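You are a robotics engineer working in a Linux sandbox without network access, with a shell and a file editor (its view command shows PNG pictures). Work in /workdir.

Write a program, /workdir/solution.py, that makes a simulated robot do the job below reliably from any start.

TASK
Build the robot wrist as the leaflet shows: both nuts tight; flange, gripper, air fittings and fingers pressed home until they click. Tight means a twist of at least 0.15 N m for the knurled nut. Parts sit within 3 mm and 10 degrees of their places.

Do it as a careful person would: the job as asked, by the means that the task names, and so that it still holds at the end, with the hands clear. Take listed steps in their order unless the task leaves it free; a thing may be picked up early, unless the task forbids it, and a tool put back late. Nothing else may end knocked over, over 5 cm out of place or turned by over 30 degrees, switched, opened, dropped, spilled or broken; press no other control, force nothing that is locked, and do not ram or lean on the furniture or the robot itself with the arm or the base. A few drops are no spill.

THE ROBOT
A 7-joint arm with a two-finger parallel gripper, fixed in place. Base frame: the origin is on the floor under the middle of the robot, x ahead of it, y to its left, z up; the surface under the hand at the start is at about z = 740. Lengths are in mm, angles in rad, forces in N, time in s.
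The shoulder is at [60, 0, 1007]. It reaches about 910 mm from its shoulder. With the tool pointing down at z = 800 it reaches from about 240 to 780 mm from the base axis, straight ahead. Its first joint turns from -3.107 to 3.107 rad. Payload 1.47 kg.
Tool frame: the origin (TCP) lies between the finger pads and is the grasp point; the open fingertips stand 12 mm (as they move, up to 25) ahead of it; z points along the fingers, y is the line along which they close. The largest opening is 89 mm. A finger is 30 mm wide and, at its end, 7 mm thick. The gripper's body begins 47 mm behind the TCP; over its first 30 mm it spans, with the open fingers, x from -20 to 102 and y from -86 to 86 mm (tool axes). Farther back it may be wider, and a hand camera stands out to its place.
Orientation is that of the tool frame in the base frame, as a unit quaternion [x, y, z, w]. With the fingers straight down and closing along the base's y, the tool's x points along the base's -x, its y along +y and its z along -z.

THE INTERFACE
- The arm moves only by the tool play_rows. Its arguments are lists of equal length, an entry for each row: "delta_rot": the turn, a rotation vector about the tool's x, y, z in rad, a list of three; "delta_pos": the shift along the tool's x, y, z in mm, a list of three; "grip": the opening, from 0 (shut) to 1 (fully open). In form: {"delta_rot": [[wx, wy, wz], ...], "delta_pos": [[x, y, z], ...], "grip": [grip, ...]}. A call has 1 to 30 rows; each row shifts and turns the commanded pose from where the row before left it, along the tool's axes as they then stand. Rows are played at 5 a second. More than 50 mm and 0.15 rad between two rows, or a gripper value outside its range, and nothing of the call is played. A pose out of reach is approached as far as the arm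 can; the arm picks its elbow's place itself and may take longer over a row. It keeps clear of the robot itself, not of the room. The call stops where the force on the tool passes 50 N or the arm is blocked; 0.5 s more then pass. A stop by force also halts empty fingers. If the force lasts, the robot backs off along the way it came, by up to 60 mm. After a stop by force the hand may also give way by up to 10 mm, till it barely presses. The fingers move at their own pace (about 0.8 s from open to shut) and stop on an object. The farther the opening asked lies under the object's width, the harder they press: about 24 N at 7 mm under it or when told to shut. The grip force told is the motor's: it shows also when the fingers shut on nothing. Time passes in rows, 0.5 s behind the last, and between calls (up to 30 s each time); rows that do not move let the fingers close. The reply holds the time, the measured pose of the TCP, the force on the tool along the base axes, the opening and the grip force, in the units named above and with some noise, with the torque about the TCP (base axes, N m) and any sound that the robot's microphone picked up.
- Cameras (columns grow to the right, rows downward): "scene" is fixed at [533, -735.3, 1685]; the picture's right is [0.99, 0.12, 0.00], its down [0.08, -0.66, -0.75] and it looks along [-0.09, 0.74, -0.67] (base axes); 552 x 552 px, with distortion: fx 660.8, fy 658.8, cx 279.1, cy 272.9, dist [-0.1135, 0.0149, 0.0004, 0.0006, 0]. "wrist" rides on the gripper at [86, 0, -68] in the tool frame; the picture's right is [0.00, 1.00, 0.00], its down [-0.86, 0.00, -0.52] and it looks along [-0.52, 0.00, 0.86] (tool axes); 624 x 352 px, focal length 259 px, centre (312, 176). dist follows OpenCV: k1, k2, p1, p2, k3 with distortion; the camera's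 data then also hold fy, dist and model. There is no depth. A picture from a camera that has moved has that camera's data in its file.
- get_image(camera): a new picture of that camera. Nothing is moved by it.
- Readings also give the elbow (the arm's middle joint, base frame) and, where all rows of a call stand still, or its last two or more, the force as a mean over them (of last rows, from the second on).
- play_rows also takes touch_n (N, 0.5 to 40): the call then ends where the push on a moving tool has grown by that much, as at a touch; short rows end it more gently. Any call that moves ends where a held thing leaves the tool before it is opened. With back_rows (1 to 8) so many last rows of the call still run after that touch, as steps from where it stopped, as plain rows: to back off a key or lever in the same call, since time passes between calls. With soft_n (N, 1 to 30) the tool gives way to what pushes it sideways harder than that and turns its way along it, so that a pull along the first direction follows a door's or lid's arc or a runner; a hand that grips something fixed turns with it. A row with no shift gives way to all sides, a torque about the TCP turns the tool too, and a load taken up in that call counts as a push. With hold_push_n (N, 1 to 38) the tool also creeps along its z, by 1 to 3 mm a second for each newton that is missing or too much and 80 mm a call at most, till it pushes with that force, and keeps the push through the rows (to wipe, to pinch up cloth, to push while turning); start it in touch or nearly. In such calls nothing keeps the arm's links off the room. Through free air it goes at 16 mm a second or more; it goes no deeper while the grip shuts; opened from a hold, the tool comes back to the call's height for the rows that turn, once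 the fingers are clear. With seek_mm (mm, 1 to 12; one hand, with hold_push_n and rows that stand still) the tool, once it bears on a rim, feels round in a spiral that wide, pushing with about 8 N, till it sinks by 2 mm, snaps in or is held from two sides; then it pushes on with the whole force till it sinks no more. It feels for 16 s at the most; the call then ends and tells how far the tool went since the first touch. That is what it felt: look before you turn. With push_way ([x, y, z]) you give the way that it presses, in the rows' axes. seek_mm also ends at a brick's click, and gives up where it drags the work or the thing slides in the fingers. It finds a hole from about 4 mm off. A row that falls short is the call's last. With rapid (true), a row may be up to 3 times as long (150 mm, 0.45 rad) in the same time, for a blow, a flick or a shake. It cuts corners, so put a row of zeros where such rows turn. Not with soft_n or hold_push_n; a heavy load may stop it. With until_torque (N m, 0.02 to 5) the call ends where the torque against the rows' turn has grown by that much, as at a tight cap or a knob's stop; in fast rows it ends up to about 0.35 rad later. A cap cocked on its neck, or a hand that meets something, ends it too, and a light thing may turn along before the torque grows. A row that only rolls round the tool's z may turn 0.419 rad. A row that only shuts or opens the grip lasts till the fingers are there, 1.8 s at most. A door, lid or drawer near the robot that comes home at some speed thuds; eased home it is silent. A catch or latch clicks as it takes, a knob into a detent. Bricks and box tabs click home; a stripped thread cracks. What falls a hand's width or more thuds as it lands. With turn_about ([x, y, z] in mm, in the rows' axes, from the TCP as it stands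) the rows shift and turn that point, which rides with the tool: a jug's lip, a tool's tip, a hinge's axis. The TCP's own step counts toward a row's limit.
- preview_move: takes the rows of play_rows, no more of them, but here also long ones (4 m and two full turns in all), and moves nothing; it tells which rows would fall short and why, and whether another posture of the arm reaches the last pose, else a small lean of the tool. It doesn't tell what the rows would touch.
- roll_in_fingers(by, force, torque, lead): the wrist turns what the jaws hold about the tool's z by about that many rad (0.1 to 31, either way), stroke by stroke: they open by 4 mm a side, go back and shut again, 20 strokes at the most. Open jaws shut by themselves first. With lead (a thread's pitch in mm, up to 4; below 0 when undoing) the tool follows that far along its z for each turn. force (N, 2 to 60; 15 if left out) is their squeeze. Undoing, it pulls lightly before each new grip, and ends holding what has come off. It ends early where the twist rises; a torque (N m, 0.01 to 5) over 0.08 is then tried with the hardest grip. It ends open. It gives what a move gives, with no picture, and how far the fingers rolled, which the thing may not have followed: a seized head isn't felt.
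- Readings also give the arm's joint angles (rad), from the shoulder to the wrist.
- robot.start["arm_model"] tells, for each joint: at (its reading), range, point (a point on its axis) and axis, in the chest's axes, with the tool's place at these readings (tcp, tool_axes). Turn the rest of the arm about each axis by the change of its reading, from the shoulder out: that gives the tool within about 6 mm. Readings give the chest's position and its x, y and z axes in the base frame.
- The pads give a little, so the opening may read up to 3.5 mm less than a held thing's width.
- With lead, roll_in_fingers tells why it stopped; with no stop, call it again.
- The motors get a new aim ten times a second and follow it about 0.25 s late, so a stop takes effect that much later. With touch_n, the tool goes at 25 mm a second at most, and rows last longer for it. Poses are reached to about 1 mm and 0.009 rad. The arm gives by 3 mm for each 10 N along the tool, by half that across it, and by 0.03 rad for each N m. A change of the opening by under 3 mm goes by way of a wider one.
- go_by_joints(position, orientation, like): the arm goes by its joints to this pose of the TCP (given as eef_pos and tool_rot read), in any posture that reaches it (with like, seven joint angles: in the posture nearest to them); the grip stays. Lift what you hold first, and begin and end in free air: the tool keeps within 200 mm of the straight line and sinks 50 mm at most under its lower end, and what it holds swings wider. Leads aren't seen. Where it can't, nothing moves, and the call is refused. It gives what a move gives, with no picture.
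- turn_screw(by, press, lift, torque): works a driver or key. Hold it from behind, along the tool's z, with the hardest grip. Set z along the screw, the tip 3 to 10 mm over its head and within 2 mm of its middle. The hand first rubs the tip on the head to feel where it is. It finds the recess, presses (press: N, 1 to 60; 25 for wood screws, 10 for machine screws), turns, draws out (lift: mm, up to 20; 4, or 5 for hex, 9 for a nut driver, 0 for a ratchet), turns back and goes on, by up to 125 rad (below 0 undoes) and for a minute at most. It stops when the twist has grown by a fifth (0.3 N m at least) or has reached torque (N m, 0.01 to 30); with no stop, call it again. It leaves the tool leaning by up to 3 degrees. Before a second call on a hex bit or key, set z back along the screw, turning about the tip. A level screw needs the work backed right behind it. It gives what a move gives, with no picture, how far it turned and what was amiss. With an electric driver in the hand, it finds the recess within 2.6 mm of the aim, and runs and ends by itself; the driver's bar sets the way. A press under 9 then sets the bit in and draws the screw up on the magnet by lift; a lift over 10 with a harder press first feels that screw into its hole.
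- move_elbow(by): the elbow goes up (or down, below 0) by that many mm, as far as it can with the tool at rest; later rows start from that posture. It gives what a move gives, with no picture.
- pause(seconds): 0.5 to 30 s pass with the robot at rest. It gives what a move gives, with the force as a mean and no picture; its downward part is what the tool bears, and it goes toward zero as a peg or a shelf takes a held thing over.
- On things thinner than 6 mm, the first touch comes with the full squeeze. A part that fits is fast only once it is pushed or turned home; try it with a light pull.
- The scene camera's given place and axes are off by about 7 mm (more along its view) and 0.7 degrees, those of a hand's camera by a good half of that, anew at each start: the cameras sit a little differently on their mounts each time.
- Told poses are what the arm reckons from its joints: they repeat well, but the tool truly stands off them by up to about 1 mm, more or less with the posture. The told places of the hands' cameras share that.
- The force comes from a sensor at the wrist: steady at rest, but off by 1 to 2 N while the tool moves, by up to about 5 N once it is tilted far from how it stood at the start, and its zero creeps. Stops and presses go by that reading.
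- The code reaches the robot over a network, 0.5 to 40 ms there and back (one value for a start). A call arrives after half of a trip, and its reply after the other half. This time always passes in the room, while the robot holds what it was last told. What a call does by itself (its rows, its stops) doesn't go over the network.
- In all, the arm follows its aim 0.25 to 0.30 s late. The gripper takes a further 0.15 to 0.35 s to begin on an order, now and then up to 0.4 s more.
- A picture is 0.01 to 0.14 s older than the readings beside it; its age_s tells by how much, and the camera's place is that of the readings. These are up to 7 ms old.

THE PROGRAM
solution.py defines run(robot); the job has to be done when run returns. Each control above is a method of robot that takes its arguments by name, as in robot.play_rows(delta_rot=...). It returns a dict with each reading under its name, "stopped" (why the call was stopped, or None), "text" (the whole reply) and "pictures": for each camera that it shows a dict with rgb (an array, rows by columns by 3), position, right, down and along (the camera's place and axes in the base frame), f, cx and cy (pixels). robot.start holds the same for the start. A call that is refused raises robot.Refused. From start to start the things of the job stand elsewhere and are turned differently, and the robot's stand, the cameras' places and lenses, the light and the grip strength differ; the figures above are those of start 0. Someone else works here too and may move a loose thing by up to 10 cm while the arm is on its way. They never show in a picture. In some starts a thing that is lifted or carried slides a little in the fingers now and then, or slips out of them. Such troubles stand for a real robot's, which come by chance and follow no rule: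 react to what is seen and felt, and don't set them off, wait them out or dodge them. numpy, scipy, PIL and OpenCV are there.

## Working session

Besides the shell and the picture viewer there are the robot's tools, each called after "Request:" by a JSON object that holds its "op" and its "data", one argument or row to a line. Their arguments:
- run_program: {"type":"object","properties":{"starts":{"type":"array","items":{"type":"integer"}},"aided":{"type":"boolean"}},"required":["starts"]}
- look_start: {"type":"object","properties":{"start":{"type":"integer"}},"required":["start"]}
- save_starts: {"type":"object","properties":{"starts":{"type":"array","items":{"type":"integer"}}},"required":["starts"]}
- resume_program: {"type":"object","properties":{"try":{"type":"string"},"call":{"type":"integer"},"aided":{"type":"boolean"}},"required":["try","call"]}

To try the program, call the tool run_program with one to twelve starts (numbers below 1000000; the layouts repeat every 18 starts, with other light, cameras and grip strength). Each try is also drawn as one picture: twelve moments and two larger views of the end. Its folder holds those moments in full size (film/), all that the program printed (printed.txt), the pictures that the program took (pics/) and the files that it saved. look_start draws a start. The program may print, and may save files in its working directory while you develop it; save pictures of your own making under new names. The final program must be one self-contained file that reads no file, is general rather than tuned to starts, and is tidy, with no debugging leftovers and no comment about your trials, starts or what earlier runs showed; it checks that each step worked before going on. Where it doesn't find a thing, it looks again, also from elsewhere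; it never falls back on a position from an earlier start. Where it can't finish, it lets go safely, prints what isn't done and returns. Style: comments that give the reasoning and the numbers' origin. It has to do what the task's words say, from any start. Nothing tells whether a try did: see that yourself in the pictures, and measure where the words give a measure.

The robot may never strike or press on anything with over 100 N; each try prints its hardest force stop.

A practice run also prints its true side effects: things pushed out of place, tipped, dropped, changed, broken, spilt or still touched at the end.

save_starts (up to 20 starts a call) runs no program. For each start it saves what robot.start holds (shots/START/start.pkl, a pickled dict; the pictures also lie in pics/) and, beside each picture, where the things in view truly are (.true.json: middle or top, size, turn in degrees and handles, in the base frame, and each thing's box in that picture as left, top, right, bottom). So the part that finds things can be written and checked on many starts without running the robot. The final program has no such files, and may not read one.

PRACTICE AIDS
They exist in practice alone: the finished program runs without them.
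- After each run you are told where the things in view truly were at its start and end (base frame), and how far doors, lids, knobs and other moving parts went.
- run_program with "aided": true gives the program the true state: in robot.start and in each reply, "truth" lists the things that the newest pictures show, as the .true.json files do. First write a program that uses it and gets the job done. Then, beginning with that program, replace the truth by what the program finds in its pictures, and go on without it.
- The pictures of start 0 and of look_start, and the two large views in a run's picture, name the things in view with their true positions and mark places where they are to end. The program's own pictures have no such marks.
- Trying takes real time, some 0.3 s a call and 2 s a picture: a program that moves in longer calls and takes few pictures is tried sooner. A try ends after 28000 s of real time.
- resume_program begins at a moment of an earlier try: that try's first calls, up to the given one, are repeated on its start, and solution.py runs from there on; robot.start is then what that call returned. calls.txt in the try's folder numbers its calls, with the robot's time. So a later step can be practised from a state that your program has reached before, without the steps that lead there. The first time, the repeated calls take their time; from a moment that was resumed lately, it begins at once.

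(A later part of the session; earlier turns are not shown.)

```bash
cd /workdir; for s in 146 148; do echo == $s; n=$(grep -n roll_in runs/039_start$s/calls.txt | head -1 | cut -d: -f1); sed -n "$((n-3)),$((n+50))p" runs/039_start$s/calls.txt | tr '\n' ';' | sed 's/play_rows/p/g'; echo; done; for s in 139 140 141 142 143 144 145 146 147 148 149 150; do echo $s $(grep -c move_elbow runs/039_start$s/calls.txt) $(grep -c roll_in runs/039_start$s/calls.txt); done; grep -h "pressed" runs/0[23]*/log.txt | awk '{print}' | wc -l; for f in runs/0[23]*/log.txt; do grep -A6 "torque asked" $f | grep pressed | sed "s|^|$f|"; done | cut -c1-120; grep -n "^TOUCH\|^SEATED\|^THREAD\|^TIGHT\|^FIRM\|^ATTEMPTS\|^SURE\|FAINT" solution.py
```

```text
== 146
260 526.5 s get_image;261 528.5 s p;262 530.5 s p;263 593.2 s roll_in_fingers;264 594.2 s p;265 653.5 s roll_in_fingers;266 654.4 s p;267 687.6 s roll_in_fingers;268 688.7 s p;269 691.3 s p;270 692.7 s go_by_joints;271 694.6 s p;272 698.1 s p;273 699.0 s p;274 700.4 s p;275 702.4 s p;276 714.0 s roll_in_fingers;277 715.2 s p;278 717.7 s p;279 718.7 s go_by_joints;280 720.6 s p;281 724.1 s p;282 725.0 s p;283 726.4 s p;284 728.4 s p;285 740.7 s roll_in_fingers;286 741.9 s p;287 744.2 s p;288 745.2 s go_by_joints;289 747.2 s p;290 750.6 s p;291 751.5 s p;292 752.7 s p;293 754.1 s p;294 756.0 s p;295 768.8 s roll_in_fingers;296 770.0 s p;297 772.5 s p;298 773.5 s go_by_joints;299 775.5 s p;300 778.8 s p;301 779.8 s p;302 781.2 s p;303 783.1 s p;304 795.2 s roll_in_fingers;305 796.4 s p;306 799.0 s p;307 800.1 s go_by_joints;308 802.1 s p;309 805.4 s p;310 806.4 s p;311 807.8 s p;312 809.8 s p;313 821.5 s roll_in_fingers;
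== 148
468 888.7 s get_image;469 891.6 s p;470 893.5 s p;471 955.9 s roll_in_fingers;472 956.9 s p;473 1017.8 s roll_in_fingers;474 1018.8 s p;475 1053.9 s roll_in_fingers;476 1055.1 s p;477 1057.7 s p;478 1058.8 s go_by_joints;479 1060.8 s p;480 1064.1 s p;481 1065.1 s p;482 1066.9 s p;483 1068.9 s p;484 1082.8 s roll_in_fingers;485 1084.0 s p;486 1086.4 s p;487 1088.1 s go_by_joints;488 1090.1 s p;489 1093.6 s p;490 1094.5 s p;491 1096.5 s p;492 1098.5 s p;493 1114.8 s roll_in_fingers;494 1116.0 s p;495 1118.3 s p;496 1119.3 s go_by_joints;497 1121.3 s p;498 1124.8 s p;499 1125.8 s p;500 1126.9 s p;501 1128.9 s p;502 1130.9 s p;503 1146.6 s roll_in_fingers;504 1147.8 s p;505 1150.4 s p;506 1151.3 s go_by_joints;507 1153.3 s p;508 1156.7 s p;509 1157.7 s p;510 1159.5 s p;511 1161.5 s p;512 1175.7 s roll_in_fingers;513 1176.9 s p;514 1179.3 s p;515 1181.0 s go_by_joints;516 1183.0 s p;517 1186.3 s p;518 1187.3 s p;519 1189.1 s p;520 1191.1 s p;521 1207.4 s roll_in_fingers;
139 0 6
140 0 6
141 0 3
142 0 6
143 1 3
144 0 6
145 0 6
146 0 26
147 0 6
148 0 26
149 2 6
150 3 6
97
runs/024_start23/log.txt   pressed [0.06 0.03 0.16] 0
runs/024_start23/log.txt   pressed [-0.14 -0.27  0.26] 0
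runs/024_start30/log.txt   pressed [ 0.53 -0.06  0.06] 0
runs/024_start30/log.txt   pressed [0.39 0.26 0.16] 0
runs/027_start32/log.txt   pressed [0.22 0.08 0.26] 0
runs/027_start32/log.txt   pressed [-0.2   0.31  0.36] 0
runs/027_start33/log.txt   pressed [-0.06  0.2   0.56] 0
runs/027_start33/log.txt   pressed [ 0.14 -0.24  0.66] 0
runs/027_start34/log.txt   pressed [-0.06 -0.08 -0.14] 0
runs/027_start34/log.txt   pressed [-0.01  0.54  0.06] 0
runs/027_start35/log.txt   pressed [ 0.4  -0.08  0.06] 0
runs/027_start35/log.txt   pressed [-0.08 -0.19  0.16] 0
runs/027_start36/log.txt   pressed [-0.08 -0.08  0.36] 0
runs/027_start36/log.txt   pressed [ 0.14 -0.06  0.16] 0
runs/027_start37/log.txt   pressed [0.43 0.28 0.46] 0
runs/027_start37/log.txt   pressed [0.14 0.75 0.36] 0
runs/027_start38/log.txt   pressed [0.54 0.21 0.36] 0
runs/027_start38/log.txt   pressed [0.26 0.16 0.46] 0
runs/027_start39/log.txt   pressed [ 0.11 -0.23  0.66] 0
runs/027_start39/log.txt   pressed [-0.05  0.07  0.86] 0
runs/027_start40/log.txt   pressed [-0.14  0.07  0.36] 0
runs/027_start40/log.txt   pressed [0.18 0.04 0.36] 0
runs/027_start42/log.txt   pressed [0.26 0.17 0.56] 0
runs/027_start42/log.txt   pressed [-0.08  0.43  0.36] 0
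runs/027_start45/log.txt   pressed [ 0.1   0.27 -0.64] 0
runs/027_start45/log.txt   pressed [ 0.31  0.48 -0.64] 0
runs/036_start118/log.txt   pressed [0.14 0.05 0.56] 0
runs/036_start118/log.txt   pressed [ 0.39 -0.03  0.46] 0
199:THREAD = 6.0      # a nut slides down its rod to this far over the plate; the pitch is 1 mm
1399:ATTEMPTS = 8
1401:TOUCH = 4.0     # N; the force reading is off by up to 2 N while the tool moves
1402:FIRM = 14.0     # N for a catch; much more pushes a part up between the pads, or tips the gripper
1403:SEATED = 1.6    # mm over its seat; a part that is stuck at the mouth stands 5 or more over it
1404:SURE, FAINT = 0.25, 0.14  # shares of a fallen part's outline; at a slant it gives about 0.2
1405:TIGHT = 0.19    # N m: the task's 0.15 and a margin; the pads slip on a nut at about 0.24
1612:        best = (FAINT, None)
1702:        if share < (SURE if thing.ground == TABLE else FAINT):
```

```bash
cd /workdir && python3 - <<'E'
import cv2,glob,numpy as np
rows=[]
for s in (141,143):
    f=sorted(glob.glob(f'runs/039_start{s}/pics/*wrist.png'),key=lambda p:int(p.split('/')[-1].split('_')[0]))
    print(s,len(f),[p.split('/')[-1][:-10] for p in f][-90:])
E
sed -n '/def find(self/,/def inspect/p' solution.py; sed -n '/def turn_over/,/def put/p' solution.py
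```

```text
141 351 ['1030', '1033', '1036', '1039', '1042', '1045', '1048', '1051', '1054', '1058', '1060', '1062', '1068', '1071', '1074', '1077', '1080', '1083', '1086', '1089', '1092', '1095', '1098', '1102', '1106', '1110', '1114', '1118', '1123', '1127', '1131', '1135', '1139', '1143', '1147', '1151', '1155', '1159', '1163', '1167', '1171', '1175', '1180', '1184', '1188', '1192', '1196', '1200', '1204', '1208', '1212', '1218', '1221', '1224', '1227', '1230', '1233', '1236', '1239', '1242', '1245', '1248', '1252', '1256', '1260', '1264', '1268', '1272', '1276', '1280', '1285', '1289', '1293', '1297', '1301', '1305', '1309', '1313', '1317', '1321', '1325', '1329', '1333', '1337', '1341', '1345', '1350', '1354', '1358', '1362']
143 189 ['484', '487', '492', '494', '496', '502', '505', '508', '511', '514', '517', '520', '523', '526', '529', '532', '537', '539', '541', '547', '550', '553', '556', '559', '562', '565', '568', '571', '574', '577', '582', '584', '586', '592', '595', '598', '601', '604', '607', '610', '613', '616', '619', '622', '626', '628', '630', '636', '639', '642', '645', '648', '651', '654', '657', '660', '663', '666', '670', '674', '679', '683', '687', '691', '695', '699', '703', '707', '711', '715', '720', '724', '728', '732', '736', '740', '744', '748', '752', '757', '761', '765', '769', '773', '777', '781', '785', '789', '794', '798']
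    def find(self, name):
        """A loose part of that name, standing upright. One that has strayed comes first."""
        things = [thing for thing in self.loose if thing.name == name]
        if not things:
            raise Trouble("it is not in sight")
        thing = max(things, key=lambda thing: thing.moved)
        for _ in range(10):
            if name in self.on_holder and name in self.righted:
                self.check_board(thing)
            free = not thing.moved or self.examine(thing)
            if free and not thing.kind.fall:
                return thing
            self.turn_over(thing, free)
        raise Trouble("it won't stand up")

    # -- fitting

    def refind(self, base, view):
        """The frame and the holder stand loose, so they are measured anew before a part goes in."""
        hidden = solids_of([self.in_hand()] + self.stack())
        found, share = locate(view, base.kind, base.pose, 0, hidden=hidden)
        if share < 0.6:
            found, share = locate(view, base.kind, base.pose, 10, 6 * DEG, hidden)
        if share < 0.5:
            raise Trouble(f"the {base.name} is not where it was")
        base.pose = found

    def put(self, place):
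        """Brings the held part to its place and leaves it there. True if it was felt to sit."""
        kind = self.held.kind
        tool = best_landing(kind, self.grip, self.frame.pose @ place, self.obstacles())[1]
        goal = inv(self.frame.pose) @ tool @ inv(self.grip)
        # The hand stops short, so that the camera sees the frame past what it holds.
        aside = pose(yaw=yaw_of(tool))[:2, :2] @ [-45, 65 if self.held.name in PLATES else 0]
        self.glide(self.aloft(shifted(tool, *aside)))
        self.refind(self.frame, self.look())
        self.offered = True
        height = self.insert(self.frame.pose @ goal, kind.lead, short_of_seat(kind, self.grip))
        if self.unlatched(kind):
            self.push(FIRM)
        self.release()
        return not self.unlatched(kind) if kind.clicks else abs(height) < SEATED

    def unlatched(self, kind):
        """Whether a click is still missing, of this next part or of one before it."""
        return self.arm.latched < kind.clicks + sum(part.kind.clicks for part in self.built)

    def over(self, seat):
        """How high the held part is over a seat, if it has not slid in the fingers."""
        if not self.holding():
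            raise Trouble("it has slipped out of the fingers")
        return self.in_hand().pose[2, 3] - seat[2, 3]

    def lower(self, seat, lead, short=0.0):
        """Lowers the part till it touches, slowly at the mouth and at the seat."""
        tool = seat @ self.grip
        now, end, legs = self.arm.aim[2, 3] - tool[2, 3], short or -3, []
        for z, step in ((lead + SLIDE, 4), (lead - 3, 1.2), (SLIDE, 4), (end, 1.2)):
            if end <= z < now:
                now = z
                legs.append((shifted(tool, z=z), step))
        self.arm.feel(TOUCH, *legs)
        return self.over(seat)

    def push(self, force, **options):
        down = -self.arm.aim[2, :3]
        self.arm.play([self.arm.aim] * 5, hold_push_n=force, push_way=down.tolist(), **options)

    def insert(self, seat, lead, short=0.0):
        """Feels the held part in at the mouth of its seat and on down; gives its height then.

        A part may have slid down in the fingers, so one that stops high may yet be home.
        It is in for sure once it clicks or is well below the mouth.
        """
        arm, kind = self.arm, self.held.kind
        latched = arm.latched
        # If it won't go in, it is tried again turned by what moves its key by 0.5 mm.
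        for shift in (0, 0.5, -0.5) if kind.turns else (0, 0):
            aim = seat @ pose(yaw=shift / kind.key)
            above = within_reach(shifted(aim @ self.grip, z=lead + HANG))
            level = max(arm.aim[2, 3], above[2, 3])
            arm.move(*(within_reach(at_height(T, level)) for T in (arm.aim, above)), above, step=20)
            height = self.lower(aim, lead, short)
            while height > short + SEATED and arm.latched == latched:
                # Feeling round a rod that it is on already would only drag the frame.
                on_rod = kind.pierced and apart(seat, self.frame.pose) > 20 and height < lead - 3
                self.push(8, **({} if on_rod else {"seek_mm": 2.5}))
                part, before, height = self.in_hand().pose, height, self.over(seat)
                if height > before - 1.5 or apart(part, seat) > 3:
                    break
                if height > short + SEATED and arm.latched == latched:
                    height = self.lower(at_height(part, seat[2, 3]), lead, short)
            if arm.latched > latched or height < lead - 3 and apart(self.in_hand().pose, seat) < 5:
                return height
        raise Trouble(f"it stops {height:.0f} mm over its seat")

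    def looks_fitted(self, part):
        """Whether a picture from above shows the part, posed in the frame's axes, in place."""
        arm, thing = self.arm, Thing(part.name, self.frame.pose @ part.pose)
        self.built.append(part)
        try:
            arm.move(self.aloft(arm.aim))
            arm.grip = OPEN
            arm.move(self.aloft(self.vantage(thing, arm.aim)))
            view = self.look()
            self.refind(self.frame, view)
        finally:
            self.built.pop()
        found, share = locate(view, part.kind, self.frame.pose @ part.pose, 2, 8 * DEG)
        off = inv(self.frame.pose @ part.pose) @ found
        if part.name in ("tool flange", "gripper body") and share > 0.5:
            part.pose = part.pose @ pose(yaw=yaw_of(off))
        return share > 0.4 and apart(off, pose()) < 3

    def press(self, part, firmly=False):
        """Touches the part with the fingertips, and presses it if it stands high or if told to.

        Gives how high over its seat it stands then.
        """
        arm, kind = self.arm, part.kind
        seat, opening = self.frame.pose @ part.pose, min(14, 0.55 * kind.width) * kind.pierced
        points = self.obstacles()
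        tools = [seat @ pointing_down(0, 0, kind.height + tip_length(opening), yaw)
                 for yaw in np.arange(0, 360, 180 if kind.turns else 30) * DEG]
        tool = min(tools, key=lambda T: (awkwardness(T, 20, [opening], points), abs(roll_of(T))))
        arm.move(self.aloft(arm.aim))
        arm.grip = opening
        self.travel(shifted(tool, z=min(kind.lead, 25) + 6))
        if arm.feel(TOUCH, (shifted(tool, z=-4), 1.5)) and (firmly or arm.tool[2, 3] > tool[2, 3] + SEATED):
            self.push(FIRM)
        height = arm.tool[2, 3] - tool[2, 3]
        arm.move(within_reach(shifted(arm.aim, z=20)))  # undoing a push takes about 1 mm for each N
        return height

    def all_latched(self, part):
        """Whether all catches hold. One that doesn't may be the twin's, so that is pressed again."""
        for other in self.built:
            if other.name == part.name and self.unlatched(part.kind):
                self.press(other, firmly=True)
        return not self.unlatched(part.kind)

    def tighten(self):
        """Screws the last nut down till the twist rises, and feels that it is on the plate."""
        nut = self.built.pop()
        try:
            for _ in range(3):
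                thing = Thing(nut.name, self.frame.pose @ nut.pose)
                grip = pointing_down(0, 0, 3 + tip_length(nut.kind.width), 0)
                self.come_down(best_landing(nut.kind, grip, thing.pose, self.obstacles())[1],
                               thing, nut.kind.width)
                tight = self.roll()
                nut.pose[2, 3] = 96
                height = self.press(nut)
                if tight and abs(height) < 1:
                    return
                nut.pose[2, 3] += np.clip(height, 0, THREAD)
            raise Trouble("it doesn't come tight on the plate")
        finally:
            self.built.append(nut)

    def roll(self):
        """Turns the nut between the fingers. True once it resists with the twist asked for."""
        arm, axis = self.arm, self.arm.aim.copy()
        # Six turns take three calls.
        for _ in range(4):
            stopped = arm.call("roll_in_fingers", by=31, force=15, torque=TIGHT, lead=1.0) or ""
            arm.grip = arm.opening
            arm.lift_elbow()  # each stroke near the last joint's stop swings it farther aside
            slipped = re.search(r"at about ([\d.]+) N m", stopped)
            if "torque asked" in stopped or slipped and float(slipped[1]) > 0.17:
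                return True
            arm.move(pointing_down(*axis[:2, 3], arm.aim[2, 3], yaw_of(arm.aim)))
        return False

    # -- one step after the other

    def add(self, name, x, y, z):
        """Fits a part, or finishes fitting one that was left at its seat."""
        part = Thing(name, pose(yaw=self.twist) @ pose(x, y, z))
        if not self.charted:
            self.survey()
        thing = None if self.offered else self.find(name)
        for _ in range(3):
            if thing:
                self.fetch(thing, self.frame.pose @ part.pose, self.offered)
                felt = self.put(part.pose)
                if self.looks_fitted(part) and felt:
                    break
            height, seat = self.press(part, self.unlatched(part.kind)), self.frame.pose @ part.pose
            if abs(height) < SEATED and self.all_latched(part):
                break
            self.offered = height > -SEATED
            thing = (Thing(name, shifted(seat, z=height), ground=seat[2, 3] + part.kind.sunk)
                     if self.offered else self.find(name))
        else:
            raise Trouble("it doesn't go home")
        self.offered, self.mishap, self.bumps, self.refuted = False, None, [], []
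        self.built.append(part)
        if name in ("tool flange", "gripper body"):
            self.twist = yaw_of(part.pose)

    def let_go(self):
        """Sets down what the hand still holds, and opens the fingers."""
        if self.holding():
            self.offered = False
            self.stow()
        else:
            self.release(8)

    def persist(self, name, action, *arguments):
        """Does something; if that goes wrong, lets go, looks round and tries again."""
        for attempt in range(ATTEMPTS):
            try:
                if attempt:
                    self.arm.lift_elbow()
                    self.let_go()
                return action(*arguments)
            except Trouble as why:
                print(f"{name}: {why}")
                self.charted = False
                if self.held and not self.holding():
                    self.mishap = self.arm.tool
        raise Trouble(f"the {name} could not be fitted")

    def step(self, name, *place):
        self.persist(name, self.add, name, *place)
        if name == "knurled nut":
            self.persist(name, self.tighten)

    def withdraw(self):
        """Leaves the empty hand high over the table's front, clear of everything."""
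        self.let_go()
        self.rise()
        if self.frame:
            inward = pose(yaw=bearing_of(self.arm.aim))[:2, 0] * -80
            self.arm.move(shifted(self.arm.aim, *inward))


def run(robot):
    job, steps = Job(robot), list(STEPS)
    try:
        while steps:
            job.step(*steps[0])
            steps.pop(0)
    except (Trouble, robot.Refused) as why:
        print(f"Stopped: {why}. Not done: {', '.join(step[0] for step in steps)}.")
    try:
        job.withdraw()
    except (Trouble, robot.Refused) as why:
        print(f"The hand could not be taken clear: {why}.")
    if not steps:
        print("The wrist is built.")
    def turn_over(self, thing, free):
        """Takes a fallen or propped part one step nearer to standing free on the table.

        One that stands on its head is tipped over. One that lies is first laid out with
        its top end toward the robot, and then raised by a quarter turn of the hand.
        """
        kind, lies = thing.kind, thing.kind.lies
        if lies and KINDS[thing.name].reversible and abs(roll_of(thing.pose)) < np.pi / 2:
            thing.pose = thing.pose @ pose(yaw=np.pi)
        if lies and free and righting_cost(kind, thing.pose, self.obstacles(but=thing)) < 14:
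            if thing.name == "driver board":
                outward = pointing_down(0, 0, 0, bearing_of(self.holder.pose))
                self.refind(self.holder, self.look_at(self.holder, outward)[0])
            self.take(thing, thing.pose @ righting_grip(kind))
            thing.kind, self.grip = KINDS[thing.name], inv(kind.stance) @ self.grip
            self.righted.add(thing.name)
            return self.stow()
        tool, room = self.choose_grip(thing)
        if not room:
            raise Trouble("there is no room to grip it where it has fallen")
        # Across its middle it may be wider than where it is pinched.
        across = np.ptp(apply(inv(tool), np.vstack(thing.solids()))[:, 1])
        self.take(thing, tool, 1, across, slack=2 if free else 12)
        if lies:
            return self.set_down(self.free_place(pose(yaw=np.pi), to_right=True))
        tipped = pose(z=10) @ turn([0, lean_of(self.grip) - 55 * DEG, 0]) if kind.fall and free else pose()
        stance = tipped @ pose(yaw=-yaw_of(self.grip))
        tips = apply(stance @ self.grip, hand_points([kind.width]))[:, 2].min()
        self.set_down(self.free_place(shifted(stance, z=max(0, -tips))))
        thing.pose = pose(*thing.pose[:3, 3], bearing_of(thing.pose))  # its top end is now the far one
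        if free and kind.fall and kind.fall.lean:
            thing.kind = KINDS[thing.name].stances[1]

    def check_board(self, board):
        """Finds out whether the board, put back in its slot after a fall, stands on its head."""
        yaw = bearing_of(board.pose) + wrap(yaw_of(board.pose) - bearing_of(board.pose), np.pi)
        views = self.look_at(board, pointing_down(0, 0, 0, yaw), [(10, 70), (10, -70)])
        board.pose = locate(views[0], board.kind, board.pose, 5, 8 * DEG)[0]
        if upside_down(views, board.pose):
            board.kind = board.kind.fallen(Fall(board.kind.width, tips=board.kind.tips))

    def find(self, name):
        """A loose part of that name, standing upright. One that has strayed comes first."""
        things = [thing for thing in self.loose if thing.name == name]
        if not things:
            raise Trouble("it is not in sight")
        thing = max(things, key=lambda thing: thing.moved)
        for _ in range(10):
            if name in self.on_holder and name in self.righted:
                self.check_board(thing)
            free = not thing.moved or self.examine(thing)
            if free and not thing.kind.fall:
                return thing
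            self.turn_over(thing, free)
        raise Trouble("it won't stand up")

    # -- fitting

    def refind(self, base, view):
        """The frame and the holder stand loose, so they are measured anew before a part goes in."""
        hidden = solids_of([self.in_hand()] + self.stack())
        found, share = locate(view, base.kind, base.pose, 0, hidden=hidden)
        if share < 0.6:
            found, share = locate(view, base.kind, base.pose, 10, 6 * DEG, hidden)
        if share < 0.5:
            raise Trouble(f"the {base.name} is not where it was")
        base.pose = found

    def put(self, place):
```

View /workdir/runs/039_start143/film.png

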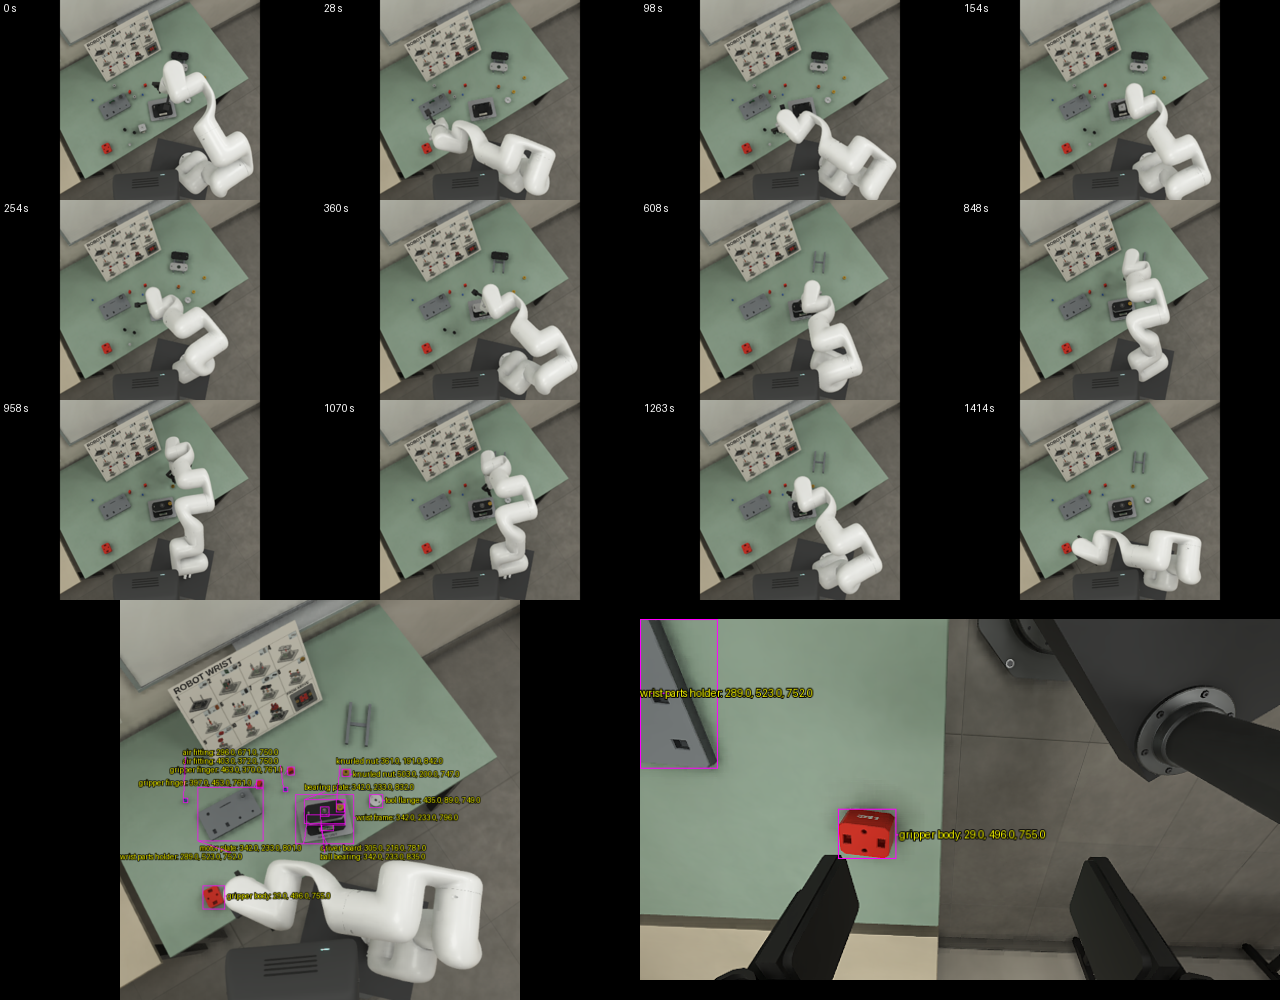

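View /workdir/runs/039_start141/film.png

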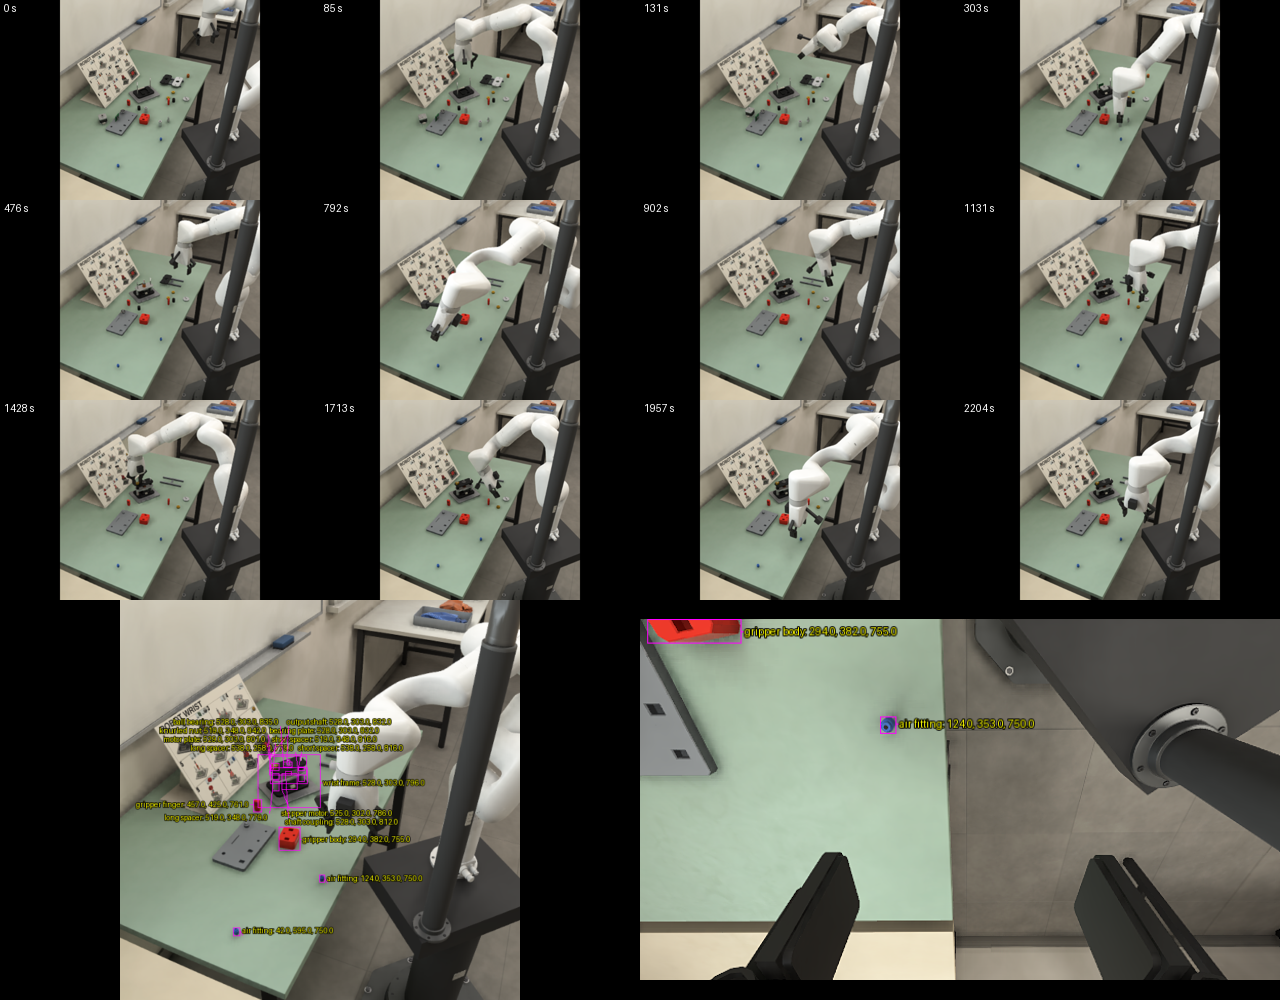

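```bash
cd /workdir && sed -n '/^def find_stray/,/^def [a-z_]*(.*/p' src/50_survey.py src/40_vision.py; sed -n '/    def look(self/,/def inspect/p' src/70_job.py; grep -n "^class View" -A40 src/40_vision.py; python3 - <<'E'
import cv2,glob,numpy as np,json
for s,n0 in ((143,440),(141,560)):
    f=sorted(glob.glob(f'runs/039_start{s}/pics/*wrist.png'),key=lambda p:int(p.split('/')[-1].split('_')[0]))
    out=[]
    for p in f:
        n=int(p.split('/')[-1].split('_')[0]); c=json.load(open(p[:-3]+'json')); 
        if n>300: out.append('%d:%d,%d,%d'%(n,*c['position']))
    print(s,' '.join(out[:135]))
E
```

```text
def find_stray(name, views, spot, reach, known):
    """How and where a part rests within reach of a spot: on the table or on a known solid.

    Gives how sure that is, and the part.
    """
    matches, side = [], 2 * reach + 70
    levels = levels_near(spot, reach, known) | {TABLE + KINDS[name].rests * (name in PLATES)}
    for level in levels:
        middle = pose(*spot[:2], level)
        chart = Chart(views, Table(middle @ pose(-side / 2), side, side), side / 200, known).trim()
        for kind in KINDS[name].stances:
            gain, share, thing = chart.match(name, kind, middle[:3, 3], reach)
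            thing.ground = level
            if level in levels_near(thing.pose[:2, 3], kind.radius, known) or name in PLATES:
                matches.append((gain, share, thing))
    find_stray.matches = matches  # dev
    if KINDS[name].colour == "grey":
        share, thing = find_standing(name, views[:4], spot, reach, known)
        if share > 0.65:  # other things' edges reach about 0.45
            return share, thing
    return max(matches, key=lambda match: match[0], default=(0, 0, None))[1:]


def find_standing(name, views, spot, reach, known):
    def look(self):
        picture = self.arm.robot.get_image(camera="wrist")["pictures"]["wrist"]
        return View(picture, self.arm, self.mount)

    def stack(self):
        return [Thing(part.name, self.frame.pose @ part.pose) for part in self.built]

    def others(self, but=None):
        things = [self.frame, self.holder, self.rest, self.leaflet] + self.stack()
        return [thing for thing in things + self.loose + self.strays if thing is not but]

    def obstacles(self, but=None):
        tops = lids(solids_of([self.frame, self.holder]), but.pose[2, 3] if but else TABLE)
        return np.vstack([skin(solids_of(self.others(but)))] + tops + self.bumps)

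    def in_hand(self):
        return self.held and Thing(self.held.name, self.arm.tool @ inv(self.grip), self.held.kind)

    # -- getting about

    def aloft(self, tool, margin=HEADWAY):
        """The pose raised till hand and load pass so far over the wrist as it stands."""
        top = max([TABLE + ROD_TOP] + [solid[:, 2].max() for solid in solids_of(self.stack())])
        points = [(-15, 0, 25), (15, 0, 25), (104, 0, -47)]
        if self.held:
            points += list(apply(inv(self.grip), np.vstack(self.held.kind.solids)) + [0, 0, HANG - HEADWAY])
        return within_reach(shifted(tool, z=max(0, top + margin - apply(tool, points)[:, 2].min())))

    def cruising(self, tool):
        """A pose near that one from which the arm may swing: high, nearly upright and drawn in.

        A swing can sink by 50 mm, and the hand needs 110 mm to roll before the leaflet.
        """
        lean = np.clip(lean_of(tool), -20 * DEG, 20 * DEG)
        tool = self.aloft(pointing_down(*tool[:3, 3], yaw_of(tool), lean), 65)
        points = skin(solids_of([self.leaflet]))
        high = points[points[:, 2] > tool[2, 3] - 110]
        limit = np.hypot(*(high[:, :2] - SHOULDER[:2]).T).min(initial=2000) - 110
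        excess, b = max(0, np.hypot(*(tool[:2, 3] - SHOULDER[:2])) - limit), bearing_of(tool)
        return shifted(tool, -excess * np.cos(b), -excess * np.sin(b))

    def rise(self):
        aim, up = self.arm.aim, self.aloft(self.arm.aim)
        self.arm.move(within_reach(shifted(aim, z=min(50, up[2, 3] - aim[2, 3]))), up, self.cruising(up))

    def travel(self, tool):
        """Up, over and down to the pose."""
        over = self.aloft(tool)
        self.rise()
        self.arm.swing(self.cruising(over))
        self.arm.move(over, within_reach(shifted(tool, z=min(40, over[2, 3] - tool[2, 3]))), tool)

    def glide(self, tool):
        """Low over the table to the pose, at the 0.1 m/s or so at which a dropped part stays near."""
        arm, outline = self.arm, hand_outline([self.arm.opening, self.arm.grip])
        if self.held:
            outline = np.vstack([outline, apply(inv(self.grip), skin(self.held.kind.solids))])
        route = low_route(arm.aim, tool, outline, self.obstacles(), self.table)
        lifted = at_height(arm.aim, min(route[0][2, 3], arm.aim[2, 3] + 30))
        log("      route", len(route), np.array([T[2, 3] - TABLE for T in route]).round().astype(int)[::3])
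        arm.move(within_reach(lifted), *route, tool, halts=0)

    def freed(self, tool):
        """The pose, raised till the open hand has room there."""
        points = self.obstacles()
        while clearance(within_reach(tool), [OPEN], points) < 12 and tool[2, 3] < 1050:
            tool = shifted(tool, z=10)
        return within_reach(tool)

    def vantage(self, thing, like):
        """A pose, turned like the given one, with the camera almost straight over a thing."""
        lean = lean_of(like)
        points = np.vstack(thing.solids())
        tool = like.copy()
        tool[2, 3] = points[:, 2].max() + 38 + 15 * abs(np.sin(lean))
        eye = apply(tool, CAMERA)
        # Straight down is at the picture's upper edge, so the camera stands a little beyond.
        out = pose(yaw=yaw_of(like))[:2, 0]
        beyond = 14 + np.ptp(points[:, :2] @ out) / 2 - (eye[2] - points[:, 2].max()) * np.sin(lean)
        tool[:2, 3] += points[:, :2].mean(0) + out * beyond - eye[:2]
        return self.freed(tool)

    def look_round(self, spot, height):
        """Pictures of a spot from four sides, with the open hand so high over it."""
        self.arm.grip, views = OPEN, []
        for roll in np.radians([135, 45, -45, -135]) * np.copysign(1, roll_of(self.arm.aim)):
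            tool = pointing_down(*spot[:2, 3], TABLE + height, bearing_of(spot) - roll)
            self.travel(self.freed(tool))
            views.append(self.look())
        return views

    # -- the survey

    def sweep(self):
        """Pictures along the table, by turns of its front and of its back, anew each time.

        From 330 mm up the camera sees 450 mm across the table and 800 along it.
        """
        arm, front = self.arm, self.table.front
        self.rise()
        arm.grip = 0
        places = np.linspace(-1, 1, 11) * (self.table.length / 2 - 180) + (0, 40, -40)[self.sweeps % 3]
        if apply(inv(front), arm.aim[:3, 3])[1] > 0:
            places = places[::-1]
        self.sweeps += 1
        views = []
        for k, y in enumerate(places, self.sweeps):
            x, lean = ((270, 42), (180, 31))[k % 2]
            tool = pointing_down(0, 0, 0, yaw_of(front), lean * DEG)
            tool[:3, 3] = apply(front, [x, y, 330]) - apply(tool, CAMERA)
            tool = self.aloft(tool)
            arm.swing(tool if views else self.cruising(tool))
            arm.move(tool)
            views.append(self.look())
        return views

    def calibrate(self, views):
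        chart = Chart(views, self.table).trim()
        self.find_leaflet(chart)
        frame = chart.find_large("frame")
        if not frame:
            raise Trouble("the wrist frame is not in sight")
        mount, share = calibrate(self.look_round(frame.pose, ROD_TOP + 45), views, frame.pose)
        log("mount", mount[:3], mount[3:] / DEG, share)
        if share < 0.55:
            raise Trouble("the pictures of the wrist frame don't agree")
        self.mount = mount

    def find_leaflet(self, chart):
        self.leaflet = chart.find_leaflet() or self.leaflet
        if self.leaflet:
            chart.account_for(self.leaflet.solids(), 16)
        elif self.sweeps < 3:
            raise Trouble("the leaflet, which the hand must miss, is not in sight")

    def find_base(self, chart, name, load):
        """The frame or the holder, with the load on it taken out of the chart."""
        thing = chart.find_large(name)
        if thing:
            thing.pose, share = settle(self.views, thing.kind, thing.pose, load)
            log("   settled", thing.pose, share)
        if not thing or share < 0.4:
            raise Trouble(f"the {name} is not in sight")
        chart.account_for(thing.solids() + [apply(thing.pose, s) for s in solids_of(load)], 12)
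        return thing

    def find_plates(self, chart, names):
        """The plates lie side by side on a rest, 81 mm apart, unless one has been moved."""
        plates = [plate for plate in map(chart.find_large, names) if plate]
        if len(plates) == 2 and abs(apart(plates[0].pose, plates[1].pose) - 81) < 8:
            a, b = (plate.pose[:2, 3] for plate in plates)
            self.rest = Thing("plate rest", pose(*(a + b) / 2, TABLE, np.arctan2(*(a - b)[::-1]) + np.pi / 2))
        for plate in plates:
            plate.moved = any(old.name == plate.name for old in self.refuted)
            if self.rest and apart(plate.pose, self.rest.pose) > 70:
                plate.pose[2, 3] = TABLE
        chart.account_for(solids_of(plates + [self.rest]), 12)
        return plates

    def survey(self):
        """Finds everything on the table anew."""
        self.overviews.append(self.arm.robot.get_image(camera="scene")["pictures"]["scene"])
        self.table = find_table(self.overviews)
        self.views = self.sweep()
        if not self.mount.any():
            self.calibrate(self.views)
        self.take_stock()
        missing = [step[0] for step in STEPS[len(self.built) + self.offered:]]
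        for name in sorted(set(missing)):
            if missing.count(name) > sum(thing.name == name for thing in self.loose):
                self.search_for(name)

    def search_for(self, name):
        """Looks closely for a part that the survey has missed.

        It is sought round where it fell, if it did, on and beside the large things, and
        along the table's front edge, where the survey sees it against the floor.
        """
        spots = [thing.pose for thing in (self.frame, self.holder, self.rest) if thing]
        spots += [self.table.front @ pose(40, y) for y in (-110, 110, -330, 330)]
        if self.mishap is not None:
            spots = [self.mishap] + sorted(spots, key=lambda T: apart(T, self.mishap))
        doubted = [thing for thing in self.refuted if thing.name == name and thing.moved]
        things = [thing for thing in self.others() if thing not in self.strays] + doubted
        known = solids_of(things) + holes_of(things)
        best = (FAINT, None)
        for spot in spots:
            views = self.look_round(spot, ROD_TOP + 45)
            views += sorted(self.views, key=lambda view: apart(view.camera, spot))[:5]
            share, thing = find_stray(name, views, spot[:3, 3], 120, known)
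            log_examined(self, thing, views, spot, known, "searched")
            best = max(best, (share, thing), key=lambda pair: pair[0])
            if share > SURE:
                break
        thing = best[1]
        if thing:
            thing.moved = True
            self.strays = [stray for stray in self.strays if apart(stray.pose, thing.pose) > 30]
            self.loose.append(thing)

    def take_stock(self):
        chart = Chart(self.views, self.table).trim()
        self.find_leaflet(chart)
        self.frame = self.find_base(chart, "frame", self.built)
        waiting = [Thing(*item) for item in self.on_holder.items()]
        self.holder = self.find_base(chart, "holder", waiting)
        names = [step[0] for step in STEPS[len(self.built):] if step[0] not in self.on_holder]
        plates = self.find_plates(chart, [name for name in PLATES if name in names])
        before = [thing for thing in self.loose
                  if not (thing.moved or thing.kind.fall or thing in self.refuted)]
        small, self.strays = chart.find_small([name for name in names if name not in PLATES],
                                              before if self.surveyed else None, self.refuted)
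        for new in small if self.surveyed else ():
            new.moved = not any(old.name == new.name and apart(old.pose, new.pose) < 8 for old in before)
        self.loose = plates + small + [Thing(t.name, self.holder.pose @ t.pose) for t in waiting]
        self.surveyed = self.charted = True
        log_stock(self, chart)

    # -- picking

    def choose_grip(self, thing, seat=None):
        """The tool's pose on the thing, and whether it suits the seat; None if there is no room."""
        points = self.obstacles(but=thing)
        for goal in (seat, None):
            grip = best_grip(thing, goal, points)
            if grip is not None:
                return thing.pose @ grip, goal is seat
        return thing.pose @ grip_on(thing, bearing_of(thing.pose) - yaw_of(thing.pose)), None

    def look_at(self, thing, like, sides=()):
        """A picture from over the thing, and one from each place so far ahead and aside."""
        self.arm.grip = OPEN
        tool = self.vantage(thing, like)
        self.travel(tool)
        views = [self.look()]
        for ahead, aside in sides:
            self.glide(self.freed(shifted(tool, *pose(yaw=yaw_of(tool))[:2, :2] @ [ahead, aside])))
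            views.append(self.look())
        # The survey places things to 2 or 3 mm, which is too rough in a tight spot.
        for other in self.loose:
            if other is not thing and not other.moved and apart(other.pose, thing.pose) < 70:
                found, share = locate(views[0], other.kind, other.pose, 5, 12 * DEG)
                if share > 0.7:
                    other.pose = found
        return views

    def refute(self, thing, why):
        """A part isn't where it was taken to be. Once may mean that the holder has been moved."""
        if any(old.name == thing.name for old in self.refuted):
            self.on_holder.pop(thing.name, None)
        self.refuted.append(thing)
        raise Trouble(why)

    def inspect(self, thing, like, first):
3:class View:
4-    """A picture of the wrist camera, and the hand as it stood then."""
5-
6-    def __init__(self, picture, arm, mount):
7-        self.rgb = np.asarray(picture["rgb"])
8-        self.focal = picture["f"]
9-        self.centre = np.array([picture["cx"], picture["cy"]], float)
10-        axes = np.array([picture["right"], picture["down"], picture["along"]], float).T
11-        self.told = turn(Rotation.from_matrix(axes).as_rotvec())
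12-        self.told[:3, 3] = picture["position"]
13-        self.tool, self.opening = arm.tool.copy(), arm.opening
14-        self.remount(mount)
15-        # Brightness, greenness and warmth, all as logarithms so that shade changes little.
16-        # Bare metal can be as bright as the green table, so greenness counts threefold.
17-        r, g, b = cv2.split(np.log(cv2.GaussianBlur(self.rgb.astype(np.float32), (0, 0), 0.6) + 25))
18-        self.tones = cv2.merge([(r + g + b) / 3, 3 * (g - (r + b) / 2), r - b])
19-
20-    def remount(self, mount):
21-        """Sets the camera's true pose from its shift and turn against the told one."""
22-        self.camera = self.told @ pose(*mount[:3]) @ turn(mount[3:])
23-        self.to_camera = inv(self.camera)
24-
25-    def project(self, points):
26-        p = apply(self.to_camera, points)
27-        return p[..., :2] / np.maximum(p[..., 2:], 1) * self.focal + self.centre
28-
29-    def paint(self, solids, grow=0):
30-        """A mask of the pixels that the convex solids cover."""
31-        mask = np.zeros(self.rgb.shape[:2], np.uint8)
32-        for solid in solids:
33-            hull = cv2.convexHull(np.clip(self.project(solid), -2000, 2000).astype(np.float32))
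34-            cv2.fillConvexPoly(mask, np.round(hull * 16).astype(np.int32), 1, shift=4)
35-        return cv2.dilate(mask, np.ones((2 * grow + 1,) * 2, np.uint8)) if grow else mask
36-
37-    def own_fingers(self):
38-        """The hand's fingers as solids: 7 mm thick at the end, wider toward their links."""
39-        tip, gap = tip_length(self.opening), self.opening / 2
40-        section = [(gap, tip), (gap + 8, tip), (gap + 19, tip - 45), (gap, tip - 62)]
41-        links = [(gap, tip - 44), (gap + 45, tip - 50), (gap + 45, -60), (gap - 5, -60)]
42-        return [apply(self.tool, [(x, s * y, z) for x in (-15.5, 15.5) for y, z in piece])
43-                for s in SIDES for piece in (section, links)]
143 304:395,214,973 310:381,206,965 330:631,17,858 341:708,77,1069 344:584,72,1069 347:587,196,1070 350:463,193,1070 353:466,316,1070 356:342,312,1070 359:344,437,1070 362:221,432,1070 365:224,556,1070 368:100,552,1070 371:103,676,1070 376:518,249,867 378:441,293,887 380:555,329,867 395:542,205,866 397:552,294,866 399:630,202,867 412:702,-43,1070 415:705,80,1070 418:581,77,1070 421:583,200,1070 424:459,196,1070 427:462,319,1070 430:338,316,1070 433:341,440,1070 436:217,436,1069 439:219,561,1070 442:95,557,1069 447:547,237,810 449:559,325,810 451:635,232,809 457:737,47,1070 460:613,43,1070 463:615,168,1070 466:491,164,1070 469:493,288,1070 472:370,284,1069 475:373,408,1070 478:248,405,1070 481:251,528,1070 484:127,524,1069 487:129,648,1070 492:546,237,810 494:559,325,810 496:635,232,810 502:644,12,1070 505:647,136,1069 508:524,132,1070 511:526,256,1069 514:402,252,1070 517:405,377,1070 520:281,373,1070 523:284,496,1069 526:159,493,1070 529:162,617,1070 532:38,613,1070 537:546,237,809 539:558,325,809 541:634,232,809 547:765,20,1070 550:641,16,1070 553:643,140,1070 556:520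,136,1070 559:523,260,1070 562:399,256,1070 565:400,379,1069 568:277,376,1069 571:280,500,1070 574:157,496,1070 577:159,620,1070 582:547,238,810 584:558,326,809 586:635,233,810 592:673,-15,1070 595:676,107,1069 598:552,104,1069 601:555,228,1070 604:431,224,1070 607:433,348,1070 610:309,344,1070 613:311,469,1070 616:188,464,1069 619:191,588,1069 622:66,585,1070 626:546,237,809 628:558,324,809 630:634,232,809 636:708,76,1070 639:584,72,1070 642:587,195,1070 645:462,192,1070 648:466,316,1070 651:342,312,1070 654:344,436,1070 657:220,433,1069 660:222,557,1070 663:98,552,1070 666:101,676,1070 670:490,129,965 674:601,181,966 679:551,292,965 683:439,241,965 687:600,236,965 691:717,274,965 695:754,157,966 699:637,121,965 703:334,148,965 707:428,225,965 711:350,320,965 715:255,241,965 720:270,143,966 724:385,185,966 728:427,70,965 732:312,28,965 736:438,-101,966 740:560,-114,965 744:573,6,965 748:451,19,965 752:111,235,965 757:166,343,965 761:275,288,966 765:220,179,965 769:321,443,965 773:370,555,965 777:257,605,965 781:208,492,965 785:-20,352,965 789:-27,474,965 794:94,481,965 798:101,359,965
141 302:536,362,964 306:414,397,869 311:574,278,975 319:558,270,963 323:675,64,865 328:457,331,963 336:513,376,962 340:399,505,872 345:569,308,968 352:555,306,963 362:457,185,878 371:714,-61,1070 374:718,61,1070 377:595,56,1070 380:601,179,1070 383:478,175,1070 386:484,297,1070 389:361,294,1070 392:366,416,1070 395:243,412,1070 398:249,535,1070 401:126,530,1070 406:486,144,928 408:536,70,928 410:417,89,928 414:485,144,928 424:750,30,1070 427:627,26,1070 430:631,149,1070 433:510,144,1070 436:515,267,1070 439:392,262,1070 442:397,386,1069 445:274,381,1070 448:279,505,1070 451:157,500,1069 454:162,622,1070 459:361,207,829 461:341,294,830 463:446,233,830 469:657,-5,1070 472:662,117,1070 475:540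,114,1070 478:544,236,1069 481:422,232,1070 484:427,355,1069 487:305,350,1070 490:309,473,1070 493:187,469,1070 496:192,591,1069 499:69,587,1070 504:361,206,830 506:341,294,830 508:446,233,829 514:778,2,1070 517:655,-2,1070 520:660,120,1069 523:537,116,1070 526:543,239,1069 529:419,235,1070 532:425,357,1069 535:302,353,1070 538:307,476,1069 541:184,472,1070 544:190,593,1069 549:361,206,829 551:341,293,830 553:445,233,830 559:686,-33,1070 562:690,89,1070 565:568,85,1070 568:573,208,1070 571:450,203,1070 574:456,326,1069 577:333,322,1070 580:337,445,1070 583:215,441,1070 586:220,563,1070 589:97,559,1069 594:361,206,830 596:342,293,830 598:446,233,830 604:721,57,1070 607:598,54,1070 610:603,176,1070 613:480,172,1069 616:486,295,1070 619:363,291,1070 622:368,414,1069 625:245,409,1070 628:250,532,1070 631:128,528,1069 634:133,651,1069 638:360,206,830 641:340,291,830 643:444,231,830 649:713,-61,1069 652:719,61,1070 655:596,57,1069 658:601,180,1069 661:478,174,1069 664:483,298,1069 667:361,294,1069 670:365,416,1069 673:243,412,1070 676:248,535,1070 679:125,531,1070 683:420,141,965 688:526,203,965 692:464,309,965 696:358,246,966 700:443,321,965 704:545,388,966 708:612,285,965 712:509,218,965 717:326,11,965 721:444,43,966 725:411,161,965 729:293,129,965 733:526,133,965 737:648,152,965 741:666,31,965 745:545,13,965 750:233,157,965 754:299,261,965 758:196,327,965 762:130,223,965 766:240,474,965 770:298,583,965 774:406,526,965 778:349,417,965 782:454,-121,965 787:575,-139,965 791:593,-18,965 795:472,0,965
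```

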